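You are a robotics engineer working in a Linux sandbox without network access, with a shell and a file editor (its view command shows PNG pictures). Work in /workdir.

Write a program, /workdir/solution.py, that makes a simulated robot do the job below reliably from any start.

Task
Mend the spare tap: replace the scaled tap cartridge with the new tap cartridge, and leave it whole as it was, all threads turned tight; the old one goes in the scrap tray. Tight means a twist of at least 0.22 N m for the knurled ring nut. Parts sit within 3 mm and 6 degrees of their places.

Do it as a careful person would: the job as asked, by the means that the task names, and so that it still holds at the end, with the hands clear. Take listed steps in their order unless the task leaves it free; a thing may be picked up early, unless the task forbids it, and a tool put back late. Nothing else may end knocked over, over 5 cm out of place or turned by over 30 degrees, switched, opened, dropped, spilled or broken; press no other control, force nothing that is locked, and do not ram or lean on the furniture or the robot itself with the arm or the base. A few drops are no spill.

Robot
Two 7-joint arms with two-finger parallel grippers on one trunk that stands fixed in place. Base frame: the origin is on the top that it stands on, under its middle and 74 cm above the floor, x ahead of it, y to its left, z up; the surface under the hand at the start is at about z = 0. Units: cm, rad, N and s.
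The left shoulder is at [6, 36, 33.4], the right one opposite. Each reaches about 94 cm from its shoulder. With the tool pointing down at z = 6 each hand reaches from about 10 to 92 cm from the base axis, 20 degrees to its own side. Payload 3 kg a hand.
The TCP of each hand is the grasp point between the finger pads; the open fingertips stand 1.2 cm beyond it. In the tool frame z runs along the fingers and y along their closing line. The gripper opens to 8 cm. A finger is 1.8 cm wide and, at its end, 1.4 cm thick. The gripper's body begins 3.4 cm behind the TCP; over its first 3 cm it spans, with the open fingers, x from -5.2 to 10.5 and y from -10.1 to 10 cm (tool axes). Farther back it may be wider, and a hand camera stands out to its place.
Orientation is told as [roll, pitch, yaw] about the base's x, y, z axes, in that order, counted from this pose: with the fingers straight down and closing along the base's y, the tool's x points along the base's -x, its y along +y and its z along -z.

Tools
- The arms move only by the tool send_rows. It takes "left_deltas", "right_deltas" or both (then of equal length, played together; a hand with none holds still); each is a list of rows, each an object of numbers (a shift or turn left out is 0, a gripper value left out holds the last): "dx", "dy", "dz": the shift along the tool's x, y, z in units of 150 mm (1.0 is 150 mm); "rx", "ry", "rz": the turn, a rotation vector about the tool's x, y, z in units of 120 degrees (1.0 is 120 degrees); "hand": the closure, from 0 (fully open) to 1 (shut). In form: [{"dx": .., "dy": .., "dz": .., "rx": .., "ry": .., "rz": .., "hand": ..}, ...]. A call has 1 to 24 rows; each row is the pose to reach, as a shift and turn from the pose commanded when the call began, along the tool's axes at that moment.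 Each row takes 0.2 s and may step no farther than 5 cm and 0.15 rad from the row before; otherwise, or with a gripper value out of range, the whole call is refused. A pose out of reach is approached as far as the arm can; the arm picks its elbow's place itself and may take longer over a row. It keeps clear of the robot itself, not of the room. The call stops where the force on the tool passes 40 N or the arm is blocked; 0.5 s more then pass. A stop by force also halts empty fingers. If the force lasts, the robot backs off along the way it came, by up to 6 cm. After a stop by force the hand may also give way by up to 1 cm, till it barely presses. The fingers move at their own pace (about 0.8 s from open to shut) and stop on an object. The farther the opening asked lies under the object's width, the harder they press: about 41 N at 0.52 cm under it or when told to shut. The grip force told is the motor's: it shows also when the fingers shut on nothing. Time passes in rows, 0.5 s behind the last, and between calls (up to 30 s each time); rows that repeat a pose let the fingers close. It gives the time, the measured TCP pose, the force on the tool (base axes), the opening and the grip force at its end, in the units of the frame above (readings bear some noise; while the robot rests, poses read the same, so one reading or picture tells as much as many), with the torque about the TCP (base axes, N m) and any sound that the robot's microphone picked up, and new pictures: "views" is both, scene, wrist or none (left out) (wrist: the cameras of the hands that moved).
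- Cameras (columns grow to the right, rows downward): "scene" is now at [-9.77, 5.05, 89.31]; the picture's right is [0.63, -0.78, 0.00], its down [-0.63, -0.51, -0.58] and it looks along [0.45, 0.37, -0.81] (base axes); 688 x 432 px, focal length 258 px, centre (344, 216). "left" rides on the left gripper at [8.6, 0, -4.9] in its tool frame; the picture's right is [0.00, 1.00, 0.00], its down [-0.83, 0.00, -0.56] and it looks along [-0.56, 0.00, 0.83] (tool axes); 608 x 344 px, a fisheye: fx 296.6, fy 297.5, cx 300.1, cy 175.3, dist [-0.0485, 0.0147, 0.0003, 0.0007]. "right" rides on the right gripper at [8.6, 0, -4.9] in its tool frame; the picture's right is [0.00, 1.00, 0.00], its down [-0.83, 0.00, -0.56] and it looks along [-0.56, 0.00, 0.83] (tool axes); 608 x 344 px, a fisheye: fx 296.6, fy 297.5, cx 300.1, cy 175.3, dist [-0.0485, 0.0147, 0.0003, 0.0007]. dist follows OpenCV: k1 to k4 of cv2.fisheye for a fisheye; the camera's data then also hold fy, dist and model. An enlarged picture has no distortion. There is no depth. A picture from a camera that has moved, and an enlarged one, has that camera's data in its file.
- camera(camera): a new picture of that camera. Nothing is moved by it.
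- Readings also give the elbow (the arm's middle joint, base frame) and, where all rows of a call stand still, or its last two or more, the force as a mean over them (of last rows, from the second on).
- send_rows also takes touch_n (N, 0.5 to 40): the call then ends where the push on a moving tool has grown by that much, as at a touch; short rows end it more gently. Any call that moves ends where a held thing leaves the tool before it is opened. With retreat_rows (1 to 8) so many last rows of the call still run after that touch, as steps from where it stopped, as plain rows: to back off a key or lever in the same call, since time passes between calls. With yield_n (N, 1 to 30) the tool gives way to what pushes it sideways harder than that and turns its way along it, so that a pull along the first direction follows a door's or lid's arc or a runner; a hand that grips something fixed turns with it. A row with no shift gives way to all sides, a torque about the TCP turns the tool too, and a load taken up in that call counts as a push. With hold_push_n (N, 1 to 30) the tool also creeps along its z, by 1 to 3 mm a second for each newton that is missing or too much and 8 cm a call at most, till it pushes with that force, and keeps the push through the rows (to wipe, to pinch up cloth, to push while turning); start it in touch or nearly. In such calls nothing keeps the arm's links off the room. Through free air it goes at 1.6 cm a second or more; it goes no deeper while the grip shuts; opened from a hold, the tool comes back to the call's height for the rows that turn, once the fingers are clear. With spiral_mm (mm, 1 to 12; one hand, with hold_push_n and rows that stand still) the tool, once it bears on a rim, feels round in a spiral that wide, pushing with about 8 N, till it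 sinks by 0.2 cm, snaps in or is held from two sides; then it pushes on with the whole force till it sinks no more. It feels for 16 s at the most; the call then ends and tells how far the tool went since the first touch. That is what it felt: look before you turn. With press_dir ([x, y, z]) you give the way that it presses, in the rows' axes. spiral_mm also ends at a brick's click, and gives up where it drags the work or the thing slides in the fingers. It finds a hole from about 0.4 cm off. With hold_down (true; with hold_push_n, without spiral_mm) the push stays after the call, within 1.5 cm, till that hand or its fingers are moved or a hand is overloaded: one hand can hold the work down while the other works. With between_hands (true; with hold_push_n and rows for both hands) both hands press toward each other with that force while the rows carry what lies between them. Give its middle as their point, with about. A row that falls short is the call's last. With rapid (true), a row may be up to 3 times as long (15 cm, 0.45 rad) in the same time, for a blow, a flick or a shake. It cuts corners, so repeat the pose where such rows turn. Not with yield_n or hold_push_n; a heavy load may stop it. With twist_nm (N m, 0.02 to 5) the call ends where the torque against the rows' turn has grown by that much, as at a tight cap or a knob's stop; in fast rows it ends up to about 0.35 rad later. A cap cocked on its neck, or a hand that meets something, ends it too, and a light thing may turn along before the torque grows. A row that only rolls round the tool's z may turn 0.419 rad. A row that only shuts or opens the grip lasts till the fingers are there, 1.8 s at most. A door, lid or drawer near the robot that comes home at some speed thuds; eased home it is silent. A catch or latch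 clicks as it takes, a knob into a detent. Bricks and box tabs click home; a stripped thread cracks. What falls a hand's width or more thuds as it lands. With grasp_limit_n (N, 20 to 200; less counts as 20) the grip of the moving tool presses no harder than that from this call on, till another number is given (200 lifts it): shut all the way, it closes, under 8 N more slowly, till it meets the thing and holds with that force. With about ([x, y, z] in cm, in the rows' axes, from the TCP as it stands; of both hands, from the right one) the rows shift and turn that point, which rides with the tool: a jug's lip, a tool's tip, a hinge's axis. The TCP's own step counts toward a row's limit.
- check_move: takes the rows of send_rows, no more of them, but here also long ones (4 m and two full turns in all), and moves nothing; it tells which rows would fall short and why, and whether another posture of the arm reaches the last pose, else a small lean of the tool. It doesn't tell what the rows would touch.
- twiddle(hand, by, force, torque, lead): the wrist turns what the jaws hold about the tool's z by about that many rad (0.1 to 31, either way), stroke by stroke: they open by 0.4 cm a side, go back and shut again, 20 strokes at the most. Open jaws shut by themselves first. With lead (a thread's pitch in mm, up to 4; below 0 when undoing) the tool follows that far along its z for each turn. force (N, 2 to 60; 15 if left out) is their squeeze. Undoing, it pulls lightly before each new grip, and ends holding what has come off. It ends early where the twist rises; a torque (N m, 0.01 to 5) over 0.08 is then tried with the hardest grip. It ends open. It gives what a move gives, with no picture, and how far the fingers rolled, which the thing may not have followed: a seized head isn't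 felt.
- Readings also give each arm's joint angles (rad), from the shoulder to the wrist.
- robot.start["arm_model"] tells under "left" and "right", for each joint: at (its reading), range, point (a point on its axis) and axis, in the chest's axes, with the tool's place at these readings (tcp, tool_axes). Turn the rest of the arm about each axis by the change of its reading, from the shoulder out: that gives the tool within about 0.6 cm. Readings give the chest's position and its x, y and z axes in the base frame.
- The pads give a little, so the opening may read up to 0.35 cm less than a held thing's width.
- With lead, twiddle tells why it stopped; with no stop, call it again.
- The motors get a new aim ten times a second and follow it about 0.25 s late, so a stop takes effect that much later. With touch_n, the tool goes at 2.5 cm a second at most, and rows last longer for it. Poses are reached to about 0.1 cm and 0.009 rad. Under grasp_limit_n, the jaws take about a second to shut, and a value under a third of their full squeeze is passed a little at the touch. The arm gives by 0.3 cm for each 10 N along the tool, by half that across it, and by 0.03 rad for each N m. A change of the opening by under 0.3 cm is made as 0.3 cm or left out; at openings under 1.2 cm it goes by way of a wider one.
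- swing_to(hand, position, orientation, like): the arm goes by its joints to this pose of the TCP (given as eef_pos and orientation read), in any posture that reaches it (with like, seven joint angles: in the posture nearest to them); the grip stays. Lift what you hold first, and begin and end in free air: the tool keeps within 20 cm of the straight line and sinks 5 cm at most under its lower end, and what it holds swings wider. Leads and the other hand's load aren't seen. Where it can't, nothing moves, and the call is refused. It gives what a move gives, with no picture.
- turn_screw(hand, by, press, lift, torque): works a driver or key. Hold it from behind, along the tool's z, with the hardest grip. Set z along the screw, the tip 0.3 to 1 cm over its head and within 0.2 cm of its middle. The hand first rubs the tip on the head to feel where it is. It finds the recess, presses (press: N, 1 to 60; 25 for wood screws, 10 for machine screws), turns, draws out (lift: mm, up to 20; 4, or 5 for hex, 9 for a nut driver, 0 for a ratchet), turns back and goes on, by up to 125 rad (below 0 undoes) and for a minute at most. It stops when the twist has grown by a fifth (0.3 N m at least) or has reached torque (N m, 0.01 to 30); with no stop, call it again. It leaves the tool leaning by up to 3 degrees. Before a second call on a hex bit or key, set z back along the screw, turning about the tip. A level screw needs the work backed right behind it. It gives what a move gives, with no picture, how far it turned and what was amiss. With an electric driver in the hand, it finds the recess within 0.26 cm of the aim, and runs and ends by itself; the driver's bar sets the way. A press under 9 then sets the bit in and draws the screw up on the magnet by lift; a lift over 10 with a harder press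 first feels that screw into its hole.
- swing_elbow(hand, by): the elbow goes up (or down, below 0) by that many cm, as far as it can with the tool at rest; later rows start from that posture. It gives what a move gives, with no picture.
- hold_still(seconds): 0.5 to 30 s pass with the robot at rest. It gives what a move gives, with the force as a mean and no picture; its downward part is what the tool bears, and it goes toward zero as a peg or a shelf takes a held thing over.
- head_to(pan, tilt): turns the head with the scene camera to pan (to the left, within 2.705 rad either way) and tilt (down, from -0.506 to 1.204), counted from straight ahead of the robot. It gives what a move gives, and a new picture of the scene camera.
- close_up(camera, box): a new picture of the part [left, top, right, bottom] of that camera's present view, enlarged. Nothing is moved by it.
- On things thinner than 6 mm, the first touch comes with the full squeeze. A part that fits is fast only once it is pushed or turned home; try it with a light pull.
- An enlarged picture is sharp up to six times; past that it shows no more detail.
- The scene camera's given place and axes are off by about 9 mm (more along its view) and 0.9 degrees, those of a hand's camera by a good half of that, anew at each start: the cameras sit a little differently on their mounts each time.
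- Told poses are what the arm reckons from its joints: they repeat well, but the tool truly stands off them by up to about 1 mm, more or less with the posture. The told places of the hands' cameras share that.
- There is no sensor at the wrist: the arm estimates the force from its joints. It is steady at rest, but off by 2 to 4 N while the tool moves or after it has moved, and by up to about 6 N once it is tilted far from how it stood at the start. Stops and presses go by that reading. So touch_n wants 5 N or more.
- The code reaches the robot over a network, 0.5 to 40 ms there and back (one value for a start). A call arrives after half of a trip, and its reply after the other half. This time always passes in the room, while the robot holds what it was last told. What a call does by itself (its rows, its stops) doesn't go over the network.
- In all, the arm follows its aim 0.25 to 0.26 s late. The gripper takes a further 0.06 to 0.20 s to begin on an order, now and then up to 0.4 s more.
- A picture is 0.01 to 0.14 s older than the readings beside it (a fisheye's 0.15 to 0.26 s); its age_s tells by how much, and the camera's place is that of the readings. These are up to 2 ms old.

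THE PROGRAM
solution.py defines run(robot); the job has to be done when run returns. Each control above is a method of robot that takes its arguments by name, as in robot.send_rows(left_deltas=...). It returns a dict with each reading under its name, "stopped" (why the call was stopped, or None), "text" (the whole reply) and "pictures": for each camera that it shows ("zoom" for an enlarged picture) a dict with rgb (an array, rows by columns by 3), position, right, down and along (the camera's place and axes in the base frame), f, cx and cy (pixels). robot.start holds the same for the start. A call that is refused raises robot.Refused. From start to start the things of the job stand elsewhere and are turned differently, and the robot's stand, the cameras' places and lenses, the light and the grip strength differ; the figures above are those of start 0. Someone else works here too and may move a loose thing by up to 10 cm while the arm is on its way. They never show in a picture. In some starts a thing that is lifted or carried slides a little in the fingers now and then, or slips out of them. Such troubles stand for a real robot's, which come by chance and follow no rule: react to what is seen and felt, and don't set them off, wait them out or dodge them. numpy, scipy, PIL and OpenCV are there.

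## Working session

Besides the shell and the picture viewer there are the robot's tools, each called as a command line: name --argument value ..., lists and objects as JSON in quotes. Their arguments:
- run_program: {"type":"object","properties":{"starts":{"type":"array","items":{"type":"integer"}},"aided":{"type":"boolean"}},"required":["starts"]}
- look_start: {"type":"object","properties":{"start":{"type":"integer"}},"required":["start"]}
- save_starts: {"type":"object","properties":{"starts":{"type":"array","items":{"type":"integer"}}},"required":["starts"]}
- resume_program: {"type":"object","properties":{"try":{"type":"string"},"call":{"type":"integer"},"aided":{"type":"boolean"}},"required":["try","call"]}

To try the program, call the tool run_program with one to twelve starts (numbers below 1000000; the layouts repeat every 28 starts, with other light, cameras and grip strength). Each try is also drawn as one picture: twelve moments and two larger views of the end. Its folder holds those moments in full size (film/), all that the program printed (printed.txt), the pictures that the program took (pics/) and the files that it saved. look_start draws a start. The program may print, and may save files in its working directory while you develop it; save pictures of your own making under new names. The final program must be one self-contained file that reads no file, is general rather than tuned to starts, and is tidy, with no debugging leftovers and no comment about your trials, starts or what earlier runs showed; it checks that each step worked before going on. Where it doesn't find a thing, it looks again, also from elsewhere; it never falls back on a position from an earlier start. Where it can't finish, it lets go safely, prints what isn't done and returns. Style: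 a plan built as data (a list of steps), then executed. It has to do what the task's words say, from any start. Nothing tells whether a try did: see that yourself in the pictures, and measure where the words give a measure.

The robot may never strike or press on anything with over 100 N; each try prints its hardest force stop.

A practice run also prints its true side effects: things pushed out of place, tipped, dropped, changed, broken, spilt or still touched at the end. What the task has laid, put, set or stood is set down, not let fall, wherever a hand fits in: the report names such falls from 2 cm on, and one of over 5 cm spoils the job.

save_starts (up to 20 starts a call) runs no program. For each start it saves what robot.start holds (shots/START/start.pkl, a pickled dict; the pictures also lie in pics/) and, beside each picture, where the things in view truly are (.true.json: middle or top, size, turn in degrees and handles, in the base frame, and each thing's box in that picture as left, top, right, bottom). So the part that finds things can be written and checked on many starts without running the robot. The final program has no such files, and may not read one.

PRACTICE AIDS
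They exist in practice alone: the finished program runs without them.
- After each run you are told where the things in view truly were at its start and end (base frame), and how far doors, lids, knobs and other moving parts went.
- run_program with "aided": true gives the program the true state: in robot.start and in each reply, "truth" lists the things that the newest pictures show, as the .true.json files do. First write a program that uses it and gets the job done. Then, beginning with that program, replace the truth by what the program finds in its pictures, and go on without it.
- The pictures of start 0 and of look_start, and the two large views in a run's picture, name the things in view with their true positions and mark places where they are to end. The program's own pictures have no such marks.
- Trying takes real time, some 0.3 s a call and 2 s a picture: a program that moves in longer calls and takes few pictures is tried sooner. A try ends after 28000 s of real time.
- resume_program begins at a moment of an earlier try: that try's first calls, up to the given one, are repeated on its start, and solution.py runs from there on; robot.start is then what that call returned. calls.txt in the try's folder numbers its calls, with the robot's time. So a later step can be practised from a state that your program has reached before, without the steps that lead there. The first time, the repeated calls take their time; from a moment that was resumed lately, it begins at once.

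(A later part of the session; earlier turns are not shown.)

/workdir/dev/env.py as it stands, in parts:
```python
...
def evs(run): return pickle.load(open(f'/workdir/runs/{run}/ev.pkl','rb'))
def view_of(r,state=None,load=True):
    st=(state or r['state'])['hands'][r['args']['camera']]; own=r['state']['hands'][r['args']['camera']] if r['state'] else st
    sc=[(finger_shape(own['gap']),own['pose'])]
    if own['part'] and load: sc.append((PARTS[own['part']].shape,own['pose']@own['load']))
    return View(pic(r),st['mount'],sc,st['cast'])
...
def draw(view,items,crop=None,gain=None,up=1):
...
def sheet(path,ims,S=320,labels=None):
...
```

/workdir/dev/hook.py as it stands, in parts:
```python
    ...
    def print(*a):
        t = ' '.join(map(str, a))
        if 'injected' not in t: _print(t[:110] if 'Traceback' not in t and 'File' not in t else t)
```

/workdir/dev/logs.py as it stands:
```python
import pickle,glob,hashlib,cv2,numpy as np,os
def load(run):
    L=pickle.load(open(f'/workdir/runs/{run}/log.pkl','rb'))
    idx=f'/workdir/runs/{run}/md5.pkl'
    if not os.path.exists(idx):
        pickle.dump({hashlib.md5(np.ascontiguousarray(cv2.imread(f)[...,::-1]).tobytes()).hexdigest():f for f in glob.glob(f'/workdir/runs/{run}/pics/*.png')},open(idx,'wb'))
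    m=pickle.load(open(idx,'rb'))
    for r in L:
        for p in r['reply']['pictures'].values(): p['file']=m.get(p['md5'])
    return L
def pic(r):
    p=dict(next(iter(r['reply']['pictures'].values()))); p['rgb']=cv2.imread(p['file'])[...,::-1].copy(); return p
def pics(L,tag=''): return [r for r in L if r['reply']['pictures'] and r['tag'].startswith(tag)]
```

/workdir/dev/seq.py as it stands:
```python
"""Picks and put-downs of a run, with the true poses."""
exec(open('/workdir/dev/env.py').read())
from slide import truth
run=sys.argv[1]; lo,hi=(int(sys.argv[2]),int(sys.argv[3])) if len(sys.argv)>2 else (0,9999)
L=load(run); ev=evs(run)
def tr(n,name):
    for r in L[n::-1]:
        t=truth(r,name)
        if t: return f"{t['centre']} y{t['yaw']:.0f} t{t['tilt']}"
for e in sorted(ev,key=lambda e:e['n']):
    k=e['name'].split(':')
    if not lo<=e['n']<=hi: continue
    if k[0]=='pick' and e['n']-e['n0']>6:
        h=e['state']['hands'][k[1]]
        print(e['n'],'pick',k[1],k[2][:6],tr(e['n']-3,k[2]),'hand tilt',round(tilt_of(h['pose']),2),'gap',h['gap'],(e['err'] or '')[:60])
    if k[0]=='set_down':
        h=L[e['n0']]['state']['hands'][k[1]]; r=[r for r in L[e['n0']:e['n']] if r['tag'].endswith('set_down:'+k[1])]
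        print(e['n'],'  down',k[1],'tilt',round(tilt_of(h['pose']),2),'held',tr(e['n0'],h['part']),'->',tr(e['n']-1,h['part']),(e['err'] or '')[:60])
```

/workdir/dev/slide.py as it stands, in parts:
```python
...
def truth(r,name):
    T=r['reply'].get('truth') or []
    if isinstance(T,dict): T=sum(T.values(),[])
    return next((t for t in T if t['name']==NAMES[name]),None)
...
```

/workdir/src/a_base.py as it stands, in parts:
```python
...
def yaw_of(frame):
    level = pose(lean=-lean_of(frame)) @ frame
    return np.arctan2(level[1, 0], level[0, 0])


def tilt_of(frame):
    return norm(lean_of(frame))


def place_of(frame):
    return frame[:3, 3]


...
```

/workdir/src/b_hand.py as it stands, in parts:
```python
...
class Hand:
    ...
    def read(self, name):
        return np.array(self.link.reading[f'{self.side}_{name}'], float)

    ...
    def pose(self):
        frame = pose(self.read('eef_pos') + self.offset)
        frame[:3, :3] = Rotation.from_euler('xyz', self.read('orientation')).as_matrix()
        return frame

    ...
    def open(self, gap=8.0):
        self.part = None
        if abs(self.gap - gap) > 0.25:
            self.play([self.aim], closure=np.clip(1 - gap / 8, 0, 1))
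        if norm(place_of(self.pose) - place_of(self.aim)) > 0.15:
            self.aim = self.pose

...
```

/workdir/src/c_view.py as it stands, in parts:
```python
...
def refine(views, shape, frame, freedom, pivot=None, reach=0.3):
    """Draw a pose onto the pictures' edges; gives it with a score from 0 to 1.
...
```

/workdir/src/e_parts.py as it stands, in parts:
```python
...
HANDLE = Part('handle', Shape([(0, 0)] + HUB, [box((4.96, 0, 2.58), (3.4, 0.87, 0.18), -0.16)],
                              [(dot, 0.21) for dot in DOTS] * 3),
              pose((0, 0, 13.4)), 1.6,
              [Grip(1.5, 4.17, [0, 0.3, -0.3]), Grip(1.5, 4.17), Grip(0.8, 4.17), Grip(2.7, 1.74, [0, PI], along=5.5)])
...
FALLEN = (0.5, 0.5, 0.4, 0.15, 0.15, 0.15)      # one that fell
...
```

run_program --starts '[88,89,90,91,93,94,95,96,97,98,99,100]' --aided true

```text
start 88: the program ran to its end; ended at 747 s after 660 calls; force stops 0; side effects: none; picture: runs/036_start88/film.png
truly, at the start (base frame, cm): new tap cartridge middle [22.2, 26.4, 4.2], turned 131.0 degrees; tap handle middle [35.5, 28.9, 15.0], turned -90.0 degrees; dome cover middle [35.5, 25.5, 12.3], turned -90.0 degrees; scrap tray top [32.0, 11.0, 0.4], turned 2.0 degrees; pump unit middle [52.5, -9.5, 7.6], turned -90.0 degrees; soap flask middle [43.5, -11.5, 5.6], turned -90.0 degrees; filter housing middle [30.3, 69.0, 6.9], turned -90.0 degrees; filter housing middle [39.1, 69.0, 6.9], turned -90.0 degrees; turned pump stand middle [52.5, -9.5, 5.0], turned -90.0 degrees
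truly, at the end (base frame, cm): new tap cartridge middle [35.3, 25.5, 10.8], turned -92.0 degrees; tap handle middle [35.5, 28.9, 15.0], turned -91.0 degrees; dome cover middle [35.5, 25.5, 12.3], turned -129.0 degrees; scaled tap cartridge middle [31.8, 11.0, 4.6], turned -60.0 degrees; scrap tray top [32.0, 11.0, 0.4], turned 2.0 degrees; pump unit middle [52.5, -9.5, 7.6], turned -90.0 degrees; rail bow middle [52.4, -31.0, 7.5], turned -90.0 degrees; soap flask middle [43.5, -11.5, 5.6], turned -90.0 degrees; turned pump stand middle [52.5, -9.5, 5.0], turned -90.0 degrees; filter housing middle [30.3, 69.0, 6.9], turned -90.0 degrees; filter housing middle [21.5, 69.0, 6.9], turned -90.0 degrees; filter housing middle [39.1, 69.0, 6.9], turned -90.0 degrees; leaflet middle [67.9, -29.5, 13.3], turned -90.0 degrees; pump collar middle [35.0, -13.0, 1.0], turned -90.0 degrees
put the new cartridge in: the new cartridge could not be taken squarely
The tap is mended.
real 1685

start 89: the program ran to its end; ended at 486 s after 375 calls; force stops 0; side effects: none; picture: runs/036_start89/film.png
truly, at the start (base frame, cm): new tap cartridge middle [32.5, 51.4, 4.2], turned -68.0 degrees; tap handle middle [35.5, 38.9, 15.0], turned -90.0 degrees; dome cover middle [35.5, 35.5, 12.3], turned -90.0 degrees; scrap tray top [18.7, 25.0, 0.4], turned 14.0 degrees; pump unit middle [52.5, 0.5, 7.6], turned -90.0 degrees; turned pump stand middle [52.5, 0.5, 5.0], turned -90.0 degrees; soap flask middle [43.5, -1.5, 5.6], turned -90.0 degrees; rail bow middle [52.4, -21.0, 7.5], turned -90.0 degrees; leaflet middle [65.5, 32.3, 13.3], turned -92.0 degrees; pump collar middle [35.0, -3.0, 1.0], turned -90.0 degrees; leaflet middle [67.9, -19.5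, 13.3], turned -90.0 degrees; brush pot middle [28.5, 7.0, 2.4], turned -90.0 degrees
truly, at the end (base frame, cm): new tap cartridge middle [35.4, 35.5, 10.8], turned -90.0 degrees; tap handle middle [35.5, 38.8, 15.0], turned -89.0 degrees; dome cover middle [35.5, 35.5, 12.3], turned -132.0 degrees; scaled tap cartridge middle [19.0, 25.0, 4.6], turned 150.0 degrees; scrap tray top [18.7, 25.0, 0.4], turned 14.0 degrees; rail bow middle [52.4, -21.0, 7.5], turned -90.0 degrees; pump unit middle [52.5, 0.5, 7.6], turned -90.0 degrees; soap flask middle [43.5, -1.5, 5.6], turned -90.0 degrees; leaflet middle [67.9, -19.5, 13.3], turned -90.0 degrees; turned pump stand middle [52.5, 0.5, 5.0], turned -90.0 degrees; long drilled block middle [52.5, -21.0, 1.7], turned -90.0 degrees; caddy base middle [40.6, -19.5, 2.7], turned -90.0 degrees; filter housing middle [30.3, 79.0, 6.9], turned -90.0 degrees; pump collar middle [35.0, -3.0, 1.0], turned -90.0 degrees; filter housing middle [21.5, 79.0, 6.9], turned -90.0 degrees; filter housing middle [39.1, 79.0, 6.9], turned -90.0 degrees
The tap is mended.
real 1111

start 90: the program ran to its end; ended at 455 s after 356 calls; force stops 0; side effects: none; picture: runs/036_start90/film.png
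truly, at the start (base frame, cm): new tap cartridge middle [30.6, 36.1, 4.2], turned -149.0 degrees; tap handle middle [35.5, 28.9, 15.0], turned -90.0 degrees; dome cover middle [35.5, 25.5, 12.3], turned -90.0 degrees; scrap tray top [19.9, 23.1, 0.4], turned -90.0 degrees; filter housing middle [39.1, 69.0, 6.9], turned -90.0 degrees; pump unit middle [52.5, -9.5, 7.6], turned -90.0 degrees; filter housing middle [30.3, 69.0, 6.9], turned -90.0 degrees; leaflet middle [56.6, 25.9, 13.3], turned -96.0 degrees; filter housing middle [21.5, 69.0, 6.9], turned -90.0 degrees; turned pump stand middle [52.5, -9.5, 5.0], turned -90.0 degrees; soap flask middle [43.5, -11.5, 5.6], turned -90.0 degrees
truly, at the end (base frame, cm): new tap cartridge middle [35.3, 25.5, 10.8], turned -90.0 degrees; tap handle middle [35.4, 28.8, 15.0], turned -90.0 degrees; dome cover middle [35.5, 25.5, 12.3], turned -102.0 degrees; scaled tap cartridge middle [19.7, 22.9, 4.6], turned -31.0 degrees; scrap tray top [19.9, 23.1, 0.4], turned -90.0 degrees; pump unit middle [52.5, -9.5, 7.6], turned -90.0 degrees; rail bow middle [52.4, -31.0, 7.5], turned -90.0 degrees; soap flask middle [43.5, -11.5, 5.6], turned -90.0 degrees; turned pump stand middle [52.5, -9.5, 5.0], turned -90.0 degrees; filter housing middle [30.3, 69.0, 6.9], turned -90.0 degrees; filter housing middle [21.5, 69.0, 6.9], turned -90.0 degrees; filter housing middle [39.1, 69.0, 6.9], turned -90.0 degrees; leaflet middle [67.9, -29.5, 13.3], turned -90.0 degrees; pump collar middle [35.0, -13.0, 1.0], turned -90.0 degrees
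The tap is mended.
real 1090

start 91: the program ran to its end; ended at 437 s after 351 calls; force stops 0; side effects: none; picture: runs/036_start91/film.png
truly, at the start (base frame, cm): new tap cartridge middle [42.6, 39.9, 4.2], turned -25.0 degrees; tap handle middle [35.5, 28.9, 15.0], turned -90.0 degrees; dome cover middle [35.5, 25.5, 12.3], turned -90.0 degrees; scrap tray top [24.6, 13.8, 0.4], turned -16.0 degrees; leaflet middle [56.8, 17.4, 13.3], turned -89.0 degrees; pump unit middle [52.5, -9.5, 7.6], turned -90.0 degrees; filter housing middle [39.1, 69.0, 6.9], turned -90.0 degrees; turned pump stand middle [52.5, -9.5, 5.0], turned -90.0 degrees; filter housing middle [30.3, 69.0, 6.9], turned -90.0 degrees; soap flask middle [43.5, -11.5, 5.6], turned -90.0 degrees; filter housing middle [21.5, 69.0, 6.9], turned -90.0 degrees; brush pot middle [28.5, -3.0, 2.4], turned -90.0 degrees
truly, at the end (base frame, cm): new tap cartridge middle [35.3, 25.5, 10.8], turned -89.0 degrees; tap handle middle [35.5, 28.8, 15.0], turned -90.0 degrees; dome cover middle [35.5, 25.5, 12.3], turned -99.0 degrees; scaled tap cartridge middle [24.7, 13.7, 4.6], turned -90.0 degrees; scrap tray top [24.6, 13.8, 0.4], turned -16.0 degrees; pump unit middle [52.5, -9.5, 7.6], turned -90.0 degrees; rail bow middle [52.4, -31.0, 7.5], turned -90.0 degrees; soap flask middle [43.5, -11.5, 5.6], turned -90.0 degrees; turned pump stand middle [52.5, -9.5, 5.0], turned -90.0 degrees; filter housing middle [30.3, 69.0, 6.9], turned -90.0 degrees; filter housing middle [21.5, 69.0, 6.9], turned -90.0 degrees; leaflet middle [67.9, -29.5, 13.3], turned -90.0 degrees; filter housing middle [39.1, 69.0, 6.9], turned -90.0 degrees; pump collar middle [35.0, -13.0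, 1.0], turned -90.0 degrees; leaflet middle [56.8, 17.4, 13.3], turned -89.0 degrees
The tap is mended.
real 1051

start 93: the program ran to its end; ended at 510 s after 372 calls; force stops 0; side effects: none; picture: runs/036_start93/film.png
truly, at the start (base frame, cm): new tap cartridge middle [29.7, 37.4, 4.2], turned 118.0 degrees; tap handle middle [35.5, 28.9, 15.0], turned -90.0 degrees; dome cover middle [35.5, 25.5, 12.3], turned -90.0 degrees; scrap tray top [20.9, 19.0, 0.4], turned -8.0 degrees; pump unit middle [52.5, -9.5, 7.6], turned -90.0 degrees; leaflet middle [53.7, 22.5, 13.3], turned -87.0 degrees; filter housing middle [39.1, 69.0, 6.9], turned -90.0 degrees; filter housing middle [30.3, 69.0, 6.9], turned -90.0 degrees; turned pump stand middle [52.5, -9.5, 5.0], turned -90.0 degrees; soap flask middle [43.5, -11.5, 5.6], turned -90.0 degrees; filter housing middle [21.5, 69.0, 6.9], turned -90.0 degrees; brush pot middle [28.5, -3.0, 2.4], turned -90.0 degrees; pump collar middle [35.0, -13.0, 1.0], turned -90.0 degrees
truly, at the end (base frame, cm): new tap cartridge middle [35.4, 25.5, 10.8], turned -90.0 degrees; tap handle middle [35.5, 28.9, 15.0], turned -90.0 degrees; dome cover middle [35.5, 25.5, 12.3], turned -42.0 degrees; scaled tap cartridge middle [20.6, 18.8, 4.6], turned -90.0 degrees; scrap tray top [20.9, 19.0, 0.4], turned -8.0 degrees; pump unit middle [52.5, -9.5, 7.6], turned -90.0 degrees; rail bow middle [52.4, -31.0, 7.5], turned -90.0 degrees; soap flask middle [43.5, -11.5, 5.6], turned -90.0 degrees; turned pump stand middle [52.5, -9.5, 5.0], turned -90.0 degrees; filter housing middle [30.3, 69.0, 6.9], turned -90.0 degrees; filter housing middle [21.5, 69.0, 6.9], turned -90.0 degrees; leaflet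 middle [67.9, -29.5, 13.3], turned -90.0 degrees; filter housing middle [39.1, 69.0, 6.9], turned -90.0 degrees; pump collar middle [35.0, -13.0, 1.0], turned -90.0 degrees
put the new cartridge in: the new cartridge does not go into its place
The tap is mended.
real 1367

start 94: the program ran to its end; ended at 413 s after 331 calls; force stops 0; side effects: none; picture: runs/036_start94/film.png
truly, at the start (base frame, cm): new tap cartridge middle [23.1, 22.0, 4.2], turned 77.0 degrees; tap handle middle [35.5, 28.9, 15.0], turned -90.0 degrees; dome cover middle [35.5, 25.5, 12.3], turned -90.0 degrees; scrap tray top [36.3, 10.6, 0.4], turned 30.0 degrees; filter housing middle [39.1, 69.0, 6.9], turned -90.0 degrees; filter housing middle [30.3, 69.0, 6.9], turned -90.0 degrees; pump unit middle [52.5, -9.5, 7.6], turned -90.0 degrees; filter housing middle [21.5, 69.0, 6.9], turned -90.0 degrees; turned pump stand middle [52.5, -9.5, 5.0], turned -90.0 degrees; soap flask middle [43.5, -11.5, 5.6], turned -90.0 degrees
truly, at the end (base frame, cm): new tap cartridge middle [35.4, 25.5, 10.8], turned -90.0 degrees; tap handle middle [35.5, 28.9, 15.0], turned -90.0 degrees; dome cover middle [35.5, 25.5, 12.3], turned -18.0 degrees; scaled tap cartridge middle [36.2, 10.3, 4.6], turned -30.0 degrees; scrap tray top [36.3, 10.6, 0.4], turned 30.0 degrees; pump unit middle [52.5, -9.5, 7.6], turned -90.0 degrees; rail bow middle [52.4, -31.0, 7.5], turned -90.0 degrees; soap flask middle [43.5, -11.5, 5.6], turned -90.0 degrees; turned pump stand middle [52.5, -9.5, 5.0], turned -90.0 degrees; filter housing middle [30.3, 69.0, 6.9], turned -90.0 degrees; leaflet middle [67.9, -29.5, 13.3], turned -90.0 degrees; filter housing middle [21.5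, 69.0, 6.9], turned -90.0 degrees; filter housing middle [39.1, 69.0, 6.9], turned -90.0 degrees; pump collar middle [35.0, -13.0, 1.0], turned -90.0 degrees
The tap is mended.
real 952

start 95: the program ran to its end; ended at 425 s after 355 calls; force stops 0; side effects: none; picture: runs/036_start95/film.png
truly, at the start (base frame, cm): new tap cartridge middle [22.9, 28.0, 4.2], turned -101.0 degrees; tap handle middle [35.5, 28.9, 15.0], turned -90.0 degrees; dome cover middle [35.5, 25.5, 12.3], turned -90.0 degrees; scrap tray top [30.7, 14.0, 0.4], turned -27.0 degrees; pump unit middle [52.5, -9.5, 7.6], turned -90.0 degrees; filter housing middle [39.1, 69.0, 6.9], turned -90.0 degrees; filter housing middle [30.3, 69.0, 6.9], turned -90.0 degrees; turned pump stand middle [52.5, -9.5, 5.0], turned -90.0 degrees; leaflet middle [58.8, 25.4, 13.3], turned -72.0 degrees; soap flask middle [43.5, -11.5, 5.6], turned -90.0 degrees; filter housing middle [21.5, 69.0, 6.9], turned -90.0 degrees; brush pot middle [28.5, -3.0, 2.4], turned -90.0 degrees; scrap tray middle [30.7, 14.0, 1.1], turned -27.0 degrees; pump collar middle [35.0, -13.0, 1.0], turned -90.0 degrees
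truly, at the end (base frame, cm): new tap cartridge middle [35.4, 25.5, 10.8], turned -90.0 degrees; tap handle middle [35.5, 28.9, 15.0], turned -90.0 degrees; dome cover middle [35.5, 25.5, 12.3], turned -101.0 degrees; scaled tap cartridge middle [30.6, 13.8, 4.6], turned -60.0 degrees; scrap tray top [30.7, 14.0, 0.4], turned -27.0 degrees; pump unit middle [52.5, -9.5, 7.6], turned -90.0 degrees; rail bow middle [52.4, -31.0, 7.5], turned -90.0 degrees; soap flask middle [43.5, -11.5, 5.6], turned -90.0 degrees; turned pump stand middle [52.5, -9.5, 5.0], turned -90.0 degrees; filter housing middle [30.3, 69.0, 6.9], turned -90.0 degrees; filter housing middle [21.5, 69.0, 6.9], turned -90.0 degrees; filter housing middle [39.1, 69.0, 6.9], turned -90.0 degrees; leaflet middle [67.9, -29.5, 13.3], turned -90.0 degrees; pump collar middle [35.0, -13.0, 1.0], turned -90.0 degrees
The tap is mended.
real 1037

start 96: the program ran to its end; ended at 404 s after 325 calls; force stops 0; side effects: none; picture: runs/036_start96/film.png
truly, at the start (base frame, cm): new tap cartridge middle [43.3, 17.6, 4.2], turned -135.0 degrees; tap handle middle [35.5, 28.9, 15.0], turned -90.0 degrees; dome cover middle [35.5, 25.5, 12.3], turned -90.0 degrees; scrap tray top [22.1, 12.1, 0.4], turned -38.0 degrees; pump unit middle [52.5, -9.5, 7.6], turned -90.0 degrees; leaflet middle [58.6, 18.7, 13.3], turned -91.0 degrees; turned pump stand middle [52.5, -9.5, 5.0], turned -90.0 degrees; soap flask middle [43.5, -11.5, 5.6], turned -90.0 degrees; brush pot middle [28.5, -3.0, 2.4], turned -90.0 degrees; filter housing middle [39.1, 69.0, 6.9], turned -90.0 degrees; pump collar middle [35.0, -13.0, 1.0], turned -90.0 degrees; filter housing middle [30.3,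 69.0, 6.9], turned -90.0 degrees; rail bow middle [52.4, -31.0, 7.5], turned -90.0 degrees; filter housing middle [21.5, 69.0, 6.9], turned -90.0 degrees; pump head middle [27.0, -13.8, 1.1], turned -90.0 degrees; scrap tray middle [22.1, 12.1, 1.1], turned -38.0 degrees
truly, at the end (base frame, cm): new tap cartridge middle [35.3, 25.5, 10.8], turned -90.0 degrees; tap handle middle [35.5, 28.9, 15.0], turned -90.0 degrees; dome cover middle [35.5, 25.5, 12.3], turned -98.0 degrees; scaled tap cartridge middle [21.9, 12.0, 4.6], turned -90.0 degrees; scrap tray top [22.1, 12.1, 0.4], turned -38.0 degrees; pump unit middle [52.5, -9.5, 7.6], turned -90.0 degrees; rail bow middle [52.4, -31.0, 7.5], turned -90.0 degrees; soap flask middle [43.5, -11.5, 5.6], turned -90.0 degrees; turned pump stand middle [52.5, -9.5, 5.0], turned -90.0 degrees; filter housing middle [30.3, 69.0, 6.9], turned -90.0 degrees; filter housing middle [21.5, 69.0, 6.9], turned -90.0 degrees; leaflet middle [67.9, -29.5, 13.3], turned -90.0 degrees; filter housing middle [39.1, 69.0, 6.9], turned -90.0 degrees; pump collar middle [35.0, -13.0, 1.0], turned -90.0 degrees
The tap is mended.
real 961

start 97: the program ran to its end; ended at 425 s after 346 calls; force stops 0; side effects: none; picture: runs/036_start97/film.png
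truly, at the start (base frame, cm): new tap cartridge middle [40.1, 19.7, 4.2], turned 103.0 degrees; tap handle middle [30.5, 28.9, 15.0], turned -90.0 degrees; dome cover middle [30.5, 25.5, 12.3], turned -90.0 degrees; scrap tray top [12.8, 16.2, 0.4], turned -38.0 degrees; pump unit middle [47.5, -9.5, 7.6], turned -90.0 degrees; turned pump stand middle [47.5, -9.5, 5.0], turned -90.0 degrees; leaflet middle [59.6, 32.5, 13.3], turned -96.0 degrees; soap flask middle [38.5, -11.5, 5.6], turned -90.0 degrees
truly, at the end (base frame, cm): new tap cartridge middle [30.3, 25.5, 10.8], turned -90.0 degrees; tap handle middle [30.5, 28.9, 15.0], turned -90.0 degrees; dome cover middle [30.5, 25.5, 12.3], turned -18.0 degrees; scaled tap cartridge middle [12.9, 16.3, 4.6], turned -90.0 degrees; scrap tray top [12.8, 16.2, 0.4], turned -38.0 degrees; pump unit middle [47.5, -9.5, 7.6], turned -90.0 degrees; rail bow middle [47.4, -31.0, 7.5], turned -90.0 degrees; turned pump stand middle [47.5, -9.5, 5.0], turned -90.0 degrees; soap flask middle [38.5, -11.5, 5.6], turned -90.0 degrees; leaflet middle [62.9, -29.5, 13.3], turned -90.0 degrees; filter housing middle [34.1, 69.0, 6.9], turned -90.0 degrees; filter housing middle [25.3, 69.0, 6.9], turned -90.0 degrees; filter housing middle [16.5, 69.0, 6.9], turned -90.0 degrees
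The tap is mended.
real 1007

start 98: the program ran to its end; ended at 426 s after 330 calls; force stops 0; side effects: tap nut on the floor; picture: runs/036_start98/film.png
truly, at the start (base frame, cm): new tap cartridge middle [20.7, 28.7, 4.2], turned 41.0 degrees; tap handle middle [35.5, 28.9, 15.0], turned -90.0 degrees; dome cover middle [35.5, 25.5, 12.3], turned -90.0 degrees; scrap tray top [33.5, 41.2, 0.4], turned 95.0 degrees; leaflet middle [53.2, 21.1, 13.3], turned -92.0 degrees; filter housing middle [39.1, 69.0, 6.9], turned -90.0 degrees; pump unit middle [52.5, -9.5, 7.6], turned -90.0 degrees; filter housing middle [30.3, 69.0, 6.9], turned -90.0 degrees; turned pump stand middle [52.5, -9.5, 5.0], turned -90.0 degrees; scrap tray middle [33.5, 41.2, 1.1], turned 95.0 degrees; filter housing middle [21.5, 69.0, 6.9], turned -90.0 degrees; soap flask middle [43.5, -11.5, 5.6], turned -90.0 degrees
truly, at the end (base frame, cm): new tap cartridge middle [20.7, 28.7, 4.2], turned 41.0 degrees; tap handle middle [33.9, 13.7, 1.7], turned -150.0 degrees; dome cover middle [17.6, 15.1, 1.1], turned -90.0 degrees; scaled tap cartridge middle [35.3, 25.5, 10.8], turned -90.0 degrees; scrap tray top [33.5, 41.2, 0.4], turned 95.0 degrees; pump unit middle [52.5, -9.5, 7.6], turned -90.0 degrees; rail bow middle [52.4, -31.0, 7.5], turned -90.0 degrees; soap flask middle [43.5, -11.5, 5.6], turned -90.0 degrees; turned pump stand middle [52.5, -9.5, 5.0], turned -90.0 degrees; filter housing middle [30.3, 69.0, 6.9], turned -90.0 degrees; filter housing middle [21.5, 69.0, 6.9], turned -90.0 degrees; leaflet middle [67.9, -29.5, 13.3], turned -90.0 degrees; filter housing middle [39.1, 69.0, 6.9], turned -90.0 degrees; pump collar middle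 [35.0, -13.0, 1.0], turned -90.0 degrees
take the handle off: the handle left the fingers
unscrew the ring nut: the ring nut left the fingers
Stopped: the ring nut was not found. Not done: unscrew the ring nut; put the scaled cartridge in the scrap tray; put the new cartridge in; screw the ring nut on tight; press the dome cover on; put the handle on; take the hands away
real 926

start 99: the program ran to its end; ended at 477 s after 376 calls; force stops 0; side effects: none; picture: runs/036_start99/film.png
truly, at the start (base frame, cm): new tap cartridge middle [40.2, 45.6, 4.2], turned -102.0 degrees; tap handle middle [35.5, 38.9, 15.0], turned -90.0 degrees; dome cover middle [35.5, 35.5, 12.3], turned -90.0 degrees; scrap tray top [27.1, 23.3, 0.4], turned -24.0 degrees; pump unit middle [52.5, 0.5, 7.6], turned -90.0 degrees; soap flask middle [43.5, -1.5, 5.6], turned -90.0 degrees; turned pump stand middle [52.5, 0.5, 5.0], turned -90.0 degrees; rail bow middle [52.4, -21.0, 7.5], turned -90.0 degrees; leaflet middle [60.8, 36.4, 13.3], turned -106.0 degrees
truly, at the end (base frame, cm): new tap cartridge middle [35.4, 35.5, 10.8], turned -90.0 degrees; tap handle middle [35.5, 38.8, 15.0], turned -90.0 degrees; dome cover middle [35.5, 35.5, 12.3], turned -85.0 degrees; scaled tap cartridge middle [26.9, 23.2, 4.6], turned -90.0 degrees; scrap tray top [27.1, 23.3, 0.4], turned -24.0 degrees; rail bow middle [52.4, -21.0, 7.5], turned -90.0 degrees; pump unit middle [52.5, 0.5, 7.6], turned -90.0 degrees; soap flask middle [43.5, -1.5, 5.6], turned -90.0 degrees; leaflet middle [67.9, -19.5, 13.3], turned -90.0 degrees; turned pump stand middle [52.5, 0.5, 5.0], turned -90.0 degrees; long drilled block middle [52.5, -21.0, 1.7], turned -90.0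 degrees; caddy base middle [40.6, -19.5, 2.7], turned -90.0 degrees; filter housing middle [30.3, 79.0, 6.9], turned -90.0 degrees; pump collar middle [35.0, -3.0, 1.0], turned -90.0 degrees; filter housing middle [21.5, 79.0, 6.9], turned -90.0 degrees; filter housing middle [39.1, 79.0, 6.9], turned -90.0 degrees
put the new cartridge in: the right hand was held up: stopped in row 3 (right hand): the force on the tool changed by as much as was asked; the commanded pose now lies on the row's line, as far along as the tool got
The tap is mended.
real 1137

start 100: the program ran to its end; ended at 1426 s after 860 calls; force stops 0; side effects: none; picture: runs/036_start100/film.png
truly, at the start (base frame, cm): new tap cartridge middle [19.6, 29.4, 4.2], turned -145.0 degrees; tap handle middle [35.5, 28.9, 15.0], turned -90.0 degrees; dome cover middle [35.5, 25.5, 12.3], turned -90.0 degrees; scrap tray top [19.3, 10.1, 0.4], turned 14.0 degrees; pump unit middle [52.5, -9.5, 7.6], turned -90.0 degrees; leaflet middle [55.5, 17.0, 13.3], turned -86.0 degrees; turned pump stand middle [52.5, -9.5, 5.0], turned -90.0 degrees; soap flask middle [43.5, -11.5, 5.6], turned -90.0 degrees; brush pot middle [28.5, -3.0, 2.4], turned -90.0 degrees; pump collar middle [35.0, -13.0, 1.0], turned -90.0 degrees; filter housing middle [39.1, 69.0, 6.9], turned -90.0 degrees; filter housing middle [30.3, 69.0, 6.9], turned -90.0 degrees; rail bow middle [52.4, -31.0, 7.5], turned -90.0 degrees; filter housing middle [21.5, 69.0, 6.9], turned -90.0 degrees; pump head middle [27.0, -13.8, 1.1], turned -90.0 degrees
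truly, at the end (base frame, cm): new tap cartridge middle [19.6, 29.4, 4.2], turned -145.0 degrees; tap handle middle [45.3, 0.5, 1.7], turned -95.0 degrees; dome cover middle [35.5, 25.5, 12.3], turned -90.0 degrees; scaled tap cartridge middle [35.3, 25.5, 10.8], turned -90.0 degrees; scrap tray top [17.6, 9.8, 0.4], turned 15.0 degrees; pump unit middle [52.5, -9.5, 7.6], turned -90.0 degrees; rail bow middle [52.4, -31.0, 7.5], turned -90.0 degrees; soap flask middle [43.5, -11.5, 5.6], turned -90.0 degrees; turned pump stand middle [52.5, -9.5, 5.0], turned -90.0 degrees; filter housing middle [30.3, 69.0, 6.9], turned -90.0 degrees; filter housing middle [21.5, 69.0, 6.9], turned -90.0 degrees; leaflet middle [67.9, -29.5, 13.3], turned -90.0 degrees; filter housing middle [39.1, 69.0, 6.9], turned -90.0 degrees; leaflet middle [55.6, 17.0, 13.3], turned -86.0 degrees; pump collar middle [35.0, -13.0, 1.0], turned -90.0 degrees
take the handle off: the handle left the fingers
take the handle off: the fingers missed the handle
take the handle off: the handle has been moved
take the handle off: the fingers missed the handle
DRAG handle 188 [45.3, 0.5, 1.7] t0 -> [45.3, 0.5, 1.7] t0 []
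DRAG handle 239 [45.3, 0.5, 1.7] t0 -> [45.3, 0.5, 1.7] t0 []
take the handle off: no hand can get at the handle
DRAG handle 292 [45.3, 0.5, 1.7] t0 -> [45.3, 0.5, 1.7] t0 []
DRAG handle 321 [45.3, 0.5, 1.7] t0 -> [45.3, 0.5, 1.7] t0 []
take the handle off: no hand can get at the handle
DRAG handle 358 [45.3, 0.5, 1.7] t0 -> [45.3, 0.5, 1.7] t0 []
take the handle off: the fingers missed the handle
DRAG handle 596 [45.3, 0.5, 1.7] t0 -> [45.3, 0.5, 1.7] t0 []
DRAG handle 646 [45.3, 0.5, 1.7] t0 -> [45.3, 0.5, 1.7] t0 []
take the handle off: no hand can get at the handle
take the handle off: the handle has been moved
take the handle off: the handle has been moved
Stopped: it went wrong too often. Not done: take the handle off; take the dome cover off; unscrew the ring nut; put the scaled cartridge in the scrap tray; put the new cartridge in; screw the ring nut on tight; press the dome cover on; put the handle on; take the hands away
real 2207
```

```bash
cd /workdir; cat > dev/falls.py <<'E'
"""Real slips: where the hand was, and where the part came to lie."""
exec(open('/workdir/dev/env.py').read())
from slide import truth
import glob,os
runs=sorted(os.path.basename(p) for pre in sys.argv[1:] for p in glob.glob(f'/workdir/runs/{pre}*'))
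n=0
for run in runs:
    try: L=load(run)
    except Exception: continue
    n+=1
    for i,r in enumerate(L):
        rep=r['reply']; s=rep.get('stopped') or ''
        if 'held thing left' in s:
            side='left' if '(left hand)' in s else 'right'; part=r['state']['hands'][side]['part']
            if not part: continue
            p=np.array(rep[side+'_eef_pos']); a=place_of(r['state']['hands'][side]['aim']); t=None
            for q in L[i+3:i+150]:
                t=truth(q,part)
                if t and q['name'] in('camera','close_up'): break
            d=norm(np.array(t['centre'][:2])-p[:2]).round(0) if t else None
            print(run[1:3]+run[9:].rjust(4),r['n'],part[:6],'/'.join(x.split(':')[0] for x in r['tag'].split('/')[-2:]),'from',a.round().astype(int).tolist(),'at',p.round().astype(int).tolist(),'tap',place_of(r['state']['tap'])[:2].round().astype(int).tolist(),'->',t and np.round(t['centre']).astype(int).tolist(),t and t['tilt'],'d',d)
print(n,'runs')
E
python dev/falls.py 02 031 032 035 036 | grep -v "^2[5-9]\|^30" | tail -50
```

```text
22   2 294 dome c mount/travel from [16, 8, 4] at [36, 25, 19] tap [36, 26] -> [36, 26, 12] 0 d 0.0
23   1 131 ring n set_aside/travel from [35, 26, 18] at [35, 17, 20] tap [35, 26] -> [38, 11, 1] 0 d 7.0
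31  57 222 new ca mount/travel from [25, 27, 9] at [30, 26, 21] tap [35, 26] -> [19, 29, 2] 90 d 11.0
31  57 296 new ca set_aside/travel from [18, 27, 4] at [18, 28, 18] tap [35, 26] -> [15, 28, 4] 0 d 4.0
31  59 65 handle set_aside/travel from [36, 25, 17] at [37, 12, 12] tap [36, 25] -> [36, 15, 2] 0 d 3.0
31  59 103 handle set_aside/travel from [39, 13, 4] at [38, 10, 13] tap [36, 25] -> [32, 16, 2] 0 d 9.0
31  59 183 handle set_aside/travel from [39, 11, 3] at [37, 10, 6] tap [36, 25] -> [39, 9, 2] 0 d 3.0
31  60 164 scaled scrap/sight_load from [35, 26, 20] at [35, 25, 20] tap [35, 26] -> [35, 26, 11] 0 d 0.0
31  61 66 handle set_aside/travel from [36, 36, 17] at [35, 22, 5] tap [36, 36] -> [36, 24, 2] 0 d 2.0
31  62 341 handle mount/travel from [34, 12, 3] at [35, 22, 19] tap [36, 26] -> [43, 13, 1] 175 d 12.0
31  63 227 new ca mount/travel from [36, 15, 9] at [36, 20, 22] tap [36, 26] -> [42, 17, 2] 90 d 7.0
31  66 259 ring n mount/travel from [22, 24, 4] at [22, 24, 5] tap [36, 25] -> [22, 24, 1] 0 d 0.0
32  71 261 ring n take/pick from [39, 23, 2] at [39, 23, 4] tap [35, 35] -> [39, 23, 1] 0 d 0.0
32  73 208 new ca set_aside/travel from [40, 60, 9] at [40, 55, 21] tap [35, 36] -> [43, 54, 2] 90 d 3.0
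32  76 211 new ca set_aside/travel from [24, 39, 9] at [25, 32, 20] tap [36, 26] -> [16, 38, 2] 90 d 10.0
35  82 226 ring n mount/travel from [15, 20, 4] at [15, 20, 19] tap [35, 31] -> [14, 20, 1] 0 d 1.0
35  92 333 ring n mount/travel from [15, 11, 4] at [15, 11, 36] tap [36, 35] -> [20, 3, 2] 77 d 10.0
36 100 66 handle set_aside/travel from [36, 26, 17] at [34, 12, 9] tap [36, 26] -> [45, 0, 2] 0 d 16.0
36  98 66 handle set_aside/travel from [35, 25, 17] at [26, 15, 8] tap [35, 25] -> [27, 11, 2] 0 d 4.0
36  98 178 ring n set_aside/travel from [35, 25, 18] at [31, 22, 19] tap [35, 25] -> [-122, 32, -72] 90 d 154.0
128 runs
```

```bash
cd /workdir && python dev/seq.py 036_start100 | cut -c1-190; python - <<'E'
exec(open('/workdir/dev/env.py').read())
ev=evs('036_start100')
for e in ev:
    if e['name'].split(':')[0] in('search','locate') and e['n']<400:
        f=e['state']['loose'].get('handle')
        print(e['n'],e['name'],None if f is None else (place_of(f).round(1),round(np.degrees(yaw_of(f))),round(tilt_of(f),2)),max(e['fits'],default=0))
E
```

```text
61 pick right handle [35.5, 28.9, 15.0] y-90 t3 hand tilt 0.01 gap 4.15 
98 pick right handle [45.3, 0.5, 1.7] y-95 t0 hand tilt 0.28 gap 0.0 Setback('the fingers missed the handle')
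127 pick right handle [45.3, 0.5, 1.7] y-95 t0 hand tilt 0.01 gap 5.58 Setback('the handle has been moved')
153 pick right handle [45.3, 0.5, 1.7] y-95 t0 hand tilt 0.58 gap 0.0 Setback('the fingers missed the handle')
183 pick right handle [45.3, 0.5, 1.7] y-95 t0 hand tilt 0.01 gap 3.09 
233 pick right handle [45.3, 0.5, 1.7] y-95 t0 hand tilt 0.01 gap 8.01 
285 pick right handle [45.3, 0.5, 1.7] y-95 t0 hand tilt 0.3 gap 7.96 
415 pick left handle [45.3, 0.5, 1.7] y-95 t0 hand tilt 0.0 gap 8.01 
428 pick right handle [45.3, 0.5, 1.7] y-95 t0 hand tilt 0.28 gap 0.0 Setback('the fingers missed the handle')
534 pick left handle [45.3, 0.5, 1.7] y-95 t0 hand tilt 0.0 gap 8.01 
576 pick left handle [45.3, 0.5, 1.7] y-95 t0 hand tilt 0.0 gap 8.01 
641 pick right handle [45.3, 0.5, 1.7] y-95 t0 hand tilt 0.3 gap 8.01 
794 pick right handle [45.3, 0.5, 1.7] y-95 t0 hand tilt 0.1 gap 5.8 Setback('the handle has been moved')
826 pick right handle [45.3, 0.5, 1.7] y-95 t0 hand tilt 0.3 gap 5.8 
855 pick right handle [45.3, 0.5, 1.7] y-95 t0 hand tilt 0.61 gap 5.8 Setback('the handle has been moved')
86 search:handle (array([23.2, 12.5,  2.4]), -167, np.float64(1.66)) 0.27
91 locate:right:handle (array([23.2, 12.7,  2.4]), -168, np.float64(1.66)) 0.19
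118 search:handle (array([22.5,  9.1,  2.4]), -159, np.float64(1.63)) 0.3
123 locate:right:handle (array([22.5,  8.7,  2.4]), -161, np.float64(1.63)) 0.22
135 locate:right:handle (array([23.1,  6.9,  2. ]), 137, np.float64(1.63)) 0.24
140 locate:right:handle (array([22.3,  8.6,  2.4]), 135, np.float64(1.63)) 0.31
145 locate:right:handle (array([22.3,  8.6,  2.4]), 134, np.float64(1.63)) 0.38
173 search:handle (array([22.6,  9.2,  2.5]), -156, np.float64(1.55)) 0.29
178 locate:right:handle (array([22.6,  8.6,  2.5]), -148, np.float64(1.55)) 0.22
183 locate:right:handle (array([23.1,  6.8,  2.1]), -180, np.float64(1.55)) 0.22
188 locate:right:handle (array([21.4,  8.4,  2.5]), -179, np.float64(1.55)) 0.43
212 search:handle (array([13.6, 11. ,  2.5]), 62, np.float64(1.63)) 0.29
233 search:handle (array([14.6,  6.9,  2.1]), -1, np.float64(1.54)) 0.33
233 locate:right:handle (array([14.6,  6.9,  2.1]), -1, np.float64(1.54)) 0.33
239 locate:right:handle (array([14.1,  6.5,  2.1]), -1, np.float64(1.54)) 0.37
263 search:handle (array([22.4,  8.1,  2.3]), 80, np.float64(1.63)) 0.38
285 search:handle (array([22.3,  8.5,  2.2]), -134, np.float64(1.54)) 0.4
285 locate:right:handle (array([22.3,  8.5,  2.2]), -134, np.float64(1.54)) 0.4
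292 locate:right:handle (array([22.6,  8.7,  2.2]), -161, np.float64(1.54)) 0.32
316 search:handle (array([14.7,  6.9,  2.1]), 0, np.float64(1.51)) 0.36
321 locate:right:handle (array([15.9,  7.1,  2.1]), -1, np.float64(1.51)) 0.35
345 search:handle (array([19.8,  5.6,  2.4]), 101, np.float64(1.59)) 0.32
350 locate:right:handle (array([22. ,  5.9,  2.4]), 101, np.float64(1.59)) 0.22
358 locate:right:handle (array([23.7,  5. ,  2.4]), 140, np.float64(1.59)) 0.24
381 search:handle (array([30. , -5.5,  1.9]), -69, np.float64(1.47)) 0.24
```

```bash
cd /workdir && python - <<'E'
exec(open('/workdir/dev/env.py').read())
L=load('036_start100'); ims=[];lab=[]
true=pose((45.3+3.37*np.cos(np.radians(175)),0.5+3.37*np.sin(np.radians(175)),0),np.radians(-5))
for r in L[66:120]:
    if r['name']=='close_up' and 'search' in r['tag']:
        v=view_of(r); f=L[87]['state']['loose'].get('handle')
        s=refine([v],HANDLE.shape,true,FALLEN)
        ims.append(draw(v,[(HANDLE.shape,s[0]),(HANDLE.shape,f)])); lab.append(f"{r['n']} {s[1]:.2f}")
print(L[70]['state']['last'])
sheet('/tmp/a.png',ims[:6],430,lab)
E
```

```text
{'new cartridge': array([19.67, 29.4 , -0.  ]), 'handle': array([33.89, 11.88,  8.56])}
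```

View /tmp/a.png

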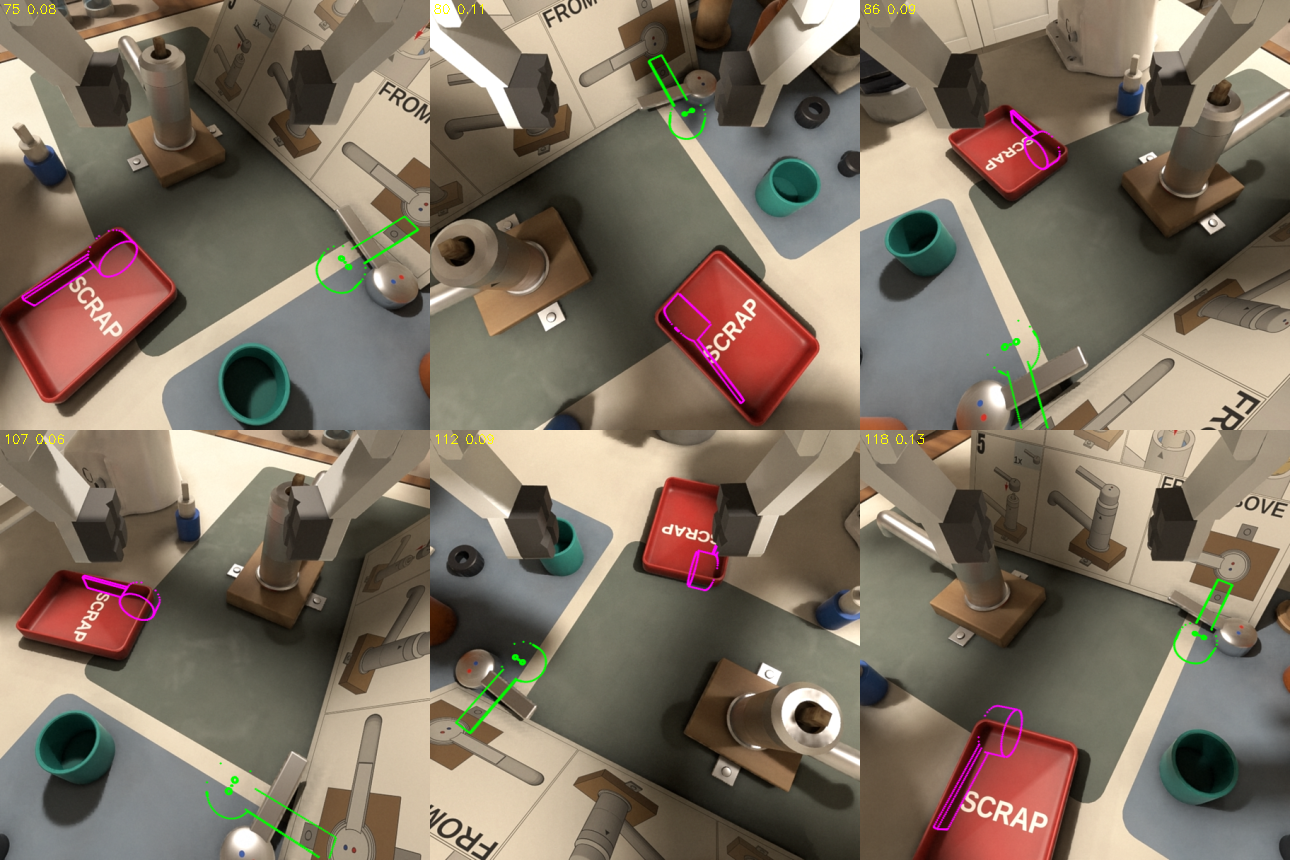

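```bash
cd /workdir && cat dev/slide.py | head -30; cat dev/logs.py; cat > dev/mkset.py <<'E'
"""All logged searches: views, room, part and truth."""
exec(open('/workdir/dev/env.py').read())
from slide import truth
import glob,os
SH=((0, 0), (-14, 0), (0, -18), (0, 18), (-14, -18), (-14, 18), (14, 0), (-14, -36), (4, -36))
out=[]
for run in sorted(os.path.basename(p) for p in glob.glob('/workdir/runs/0[23]*')):
    try: L=load(run); ev=evs(run)
    except Exception: continue
    if not os.path.exists(f'/workdir/runs/{run}/room.pkl'): continue
    for s in ev:
        if not s['name'].startswith('search:'): continue
        part=s['name'].split(':')[-1]; n0=s['n0']
        for e in sorted((e for e in ev if e['name'].startswith('find_fallen') and s['n0']<e['n0']<=s['n']),key=lambda e:e['n0']):
            ns=[r['n'] for r in L[n0:e['n0']] if r['name']=='close_up' and r['tag'].endswith(s['name'])]; n0=e['n0']
            if not ns or 'last' not in e['state']: continue
            t=None
            for r in L[s['n0']:s['n']+40]:
                if r['name'] in('close_up','camera'): t=truth(r,part)
                if t: break
            out.append(dict(run=run,ns=ns,part=part,true=t,res=e['res'],last=e['state']['last'][part]))
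pickle.dump(out,open('/tmp/set.pkl','wb'))
import collections
print(len(out),collections.Counter((o['run'][:3]) for o in out),collections.Counter(o['part'] for o in out))
E
python dev/mkset.py
```

```text
import sys,glob,os
exec(open('/workdir/dev/env.py').read())
NAMES={'handle':'tap handle','dome cover':'dome cover','ring nut':'knurled ring nut','new cartridge':'new tap cartridge','scaled cartridge':'scaled tap cartridge'}
def truth(r,name):
    T=r['reply'].get('truth') or []
    if isinstance(T,dict): T=sum(T.values(),[])
    return next((t for t in T if t['name']==NAMES[name]),None)
if __name__=='__main__':
  for d in sorted(sum([glob.glob(f'/workdir/runs/{p}*') for p in sys.argv[1:]],[])):
    run=os.path.basename(d)
    if not os.path.exists(d+'/log.pkl'): continue
    L=load(run); last={}
    for r in L:
        if not r.get('state'): continue
        for s,h in r['state']['hands'].items():
            if not h['part'] or s+'_eef_pos' not in r['reply']:
                if not h['part']: last.pop(s,None)
                continue
            t=truth(r,h['part'])
            if t is None: continue
            rel=carry(inv(h['pose']),t['centre'])
            if s in last and norm(rel-last[s][0])>0.27 and not any(k in r['tag'] for k in('insert','screw','snap','set_down','let_go')):
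                print(run,r['n'],r['tag'].split('/')[-1][:10],h['part'],last[s][0],'->',rel,'d',rel-last[s][0],'tilt',last[s][1],t['tilt'],'hand tilt',round(np.degrees(tilt_of(h['pose']))),'gap',h['gap'])
            last[s]=(rel,t['tilt'])
import pickle,glob,hashlib,cv2,numpy as np,os
def load(run):
    L=pickle.load(open(f'/workdir/runs/{run}/log.pkl','rb'))
    idx=f'/workdir/runs/{run}/md5.pkl'
    if not os.path.exists(idx):
        pickle.dump({hashlib.md5(np.ascontiguousarray(cv2.imread(f)[...,::-1]).tobytes()).hexdigest():f for f in glob.glob(f'/workdir/runs/{run}/pics/*.png')},open(idx,'wb'))
    m=pickle.load(open(idx,'rb'))
    for r in L:
        for p in r['reply']['pictures'].values(): p['file']=m.get(p['md5'])
    return L
def pic(r):
    p=dict(next(iter(r['reply']['pictures'].values()))); p['rgb']=cv2.imread(p['file'])[...,::-1].copy(); return p
def pics(L,tag=''): return [r for r in L if r['reply']['pictures'] and r['tag'].startswith(tag)]
442 Counter({'034': 244, '029': 107, '036': 39, '031': 29, '032': 15, '035': 8}) Counter({'dome cover': 143, 'handle': 84, 'new cartridge': 83, 'scaled cartridge': 74, 'ring nut': 58})
```

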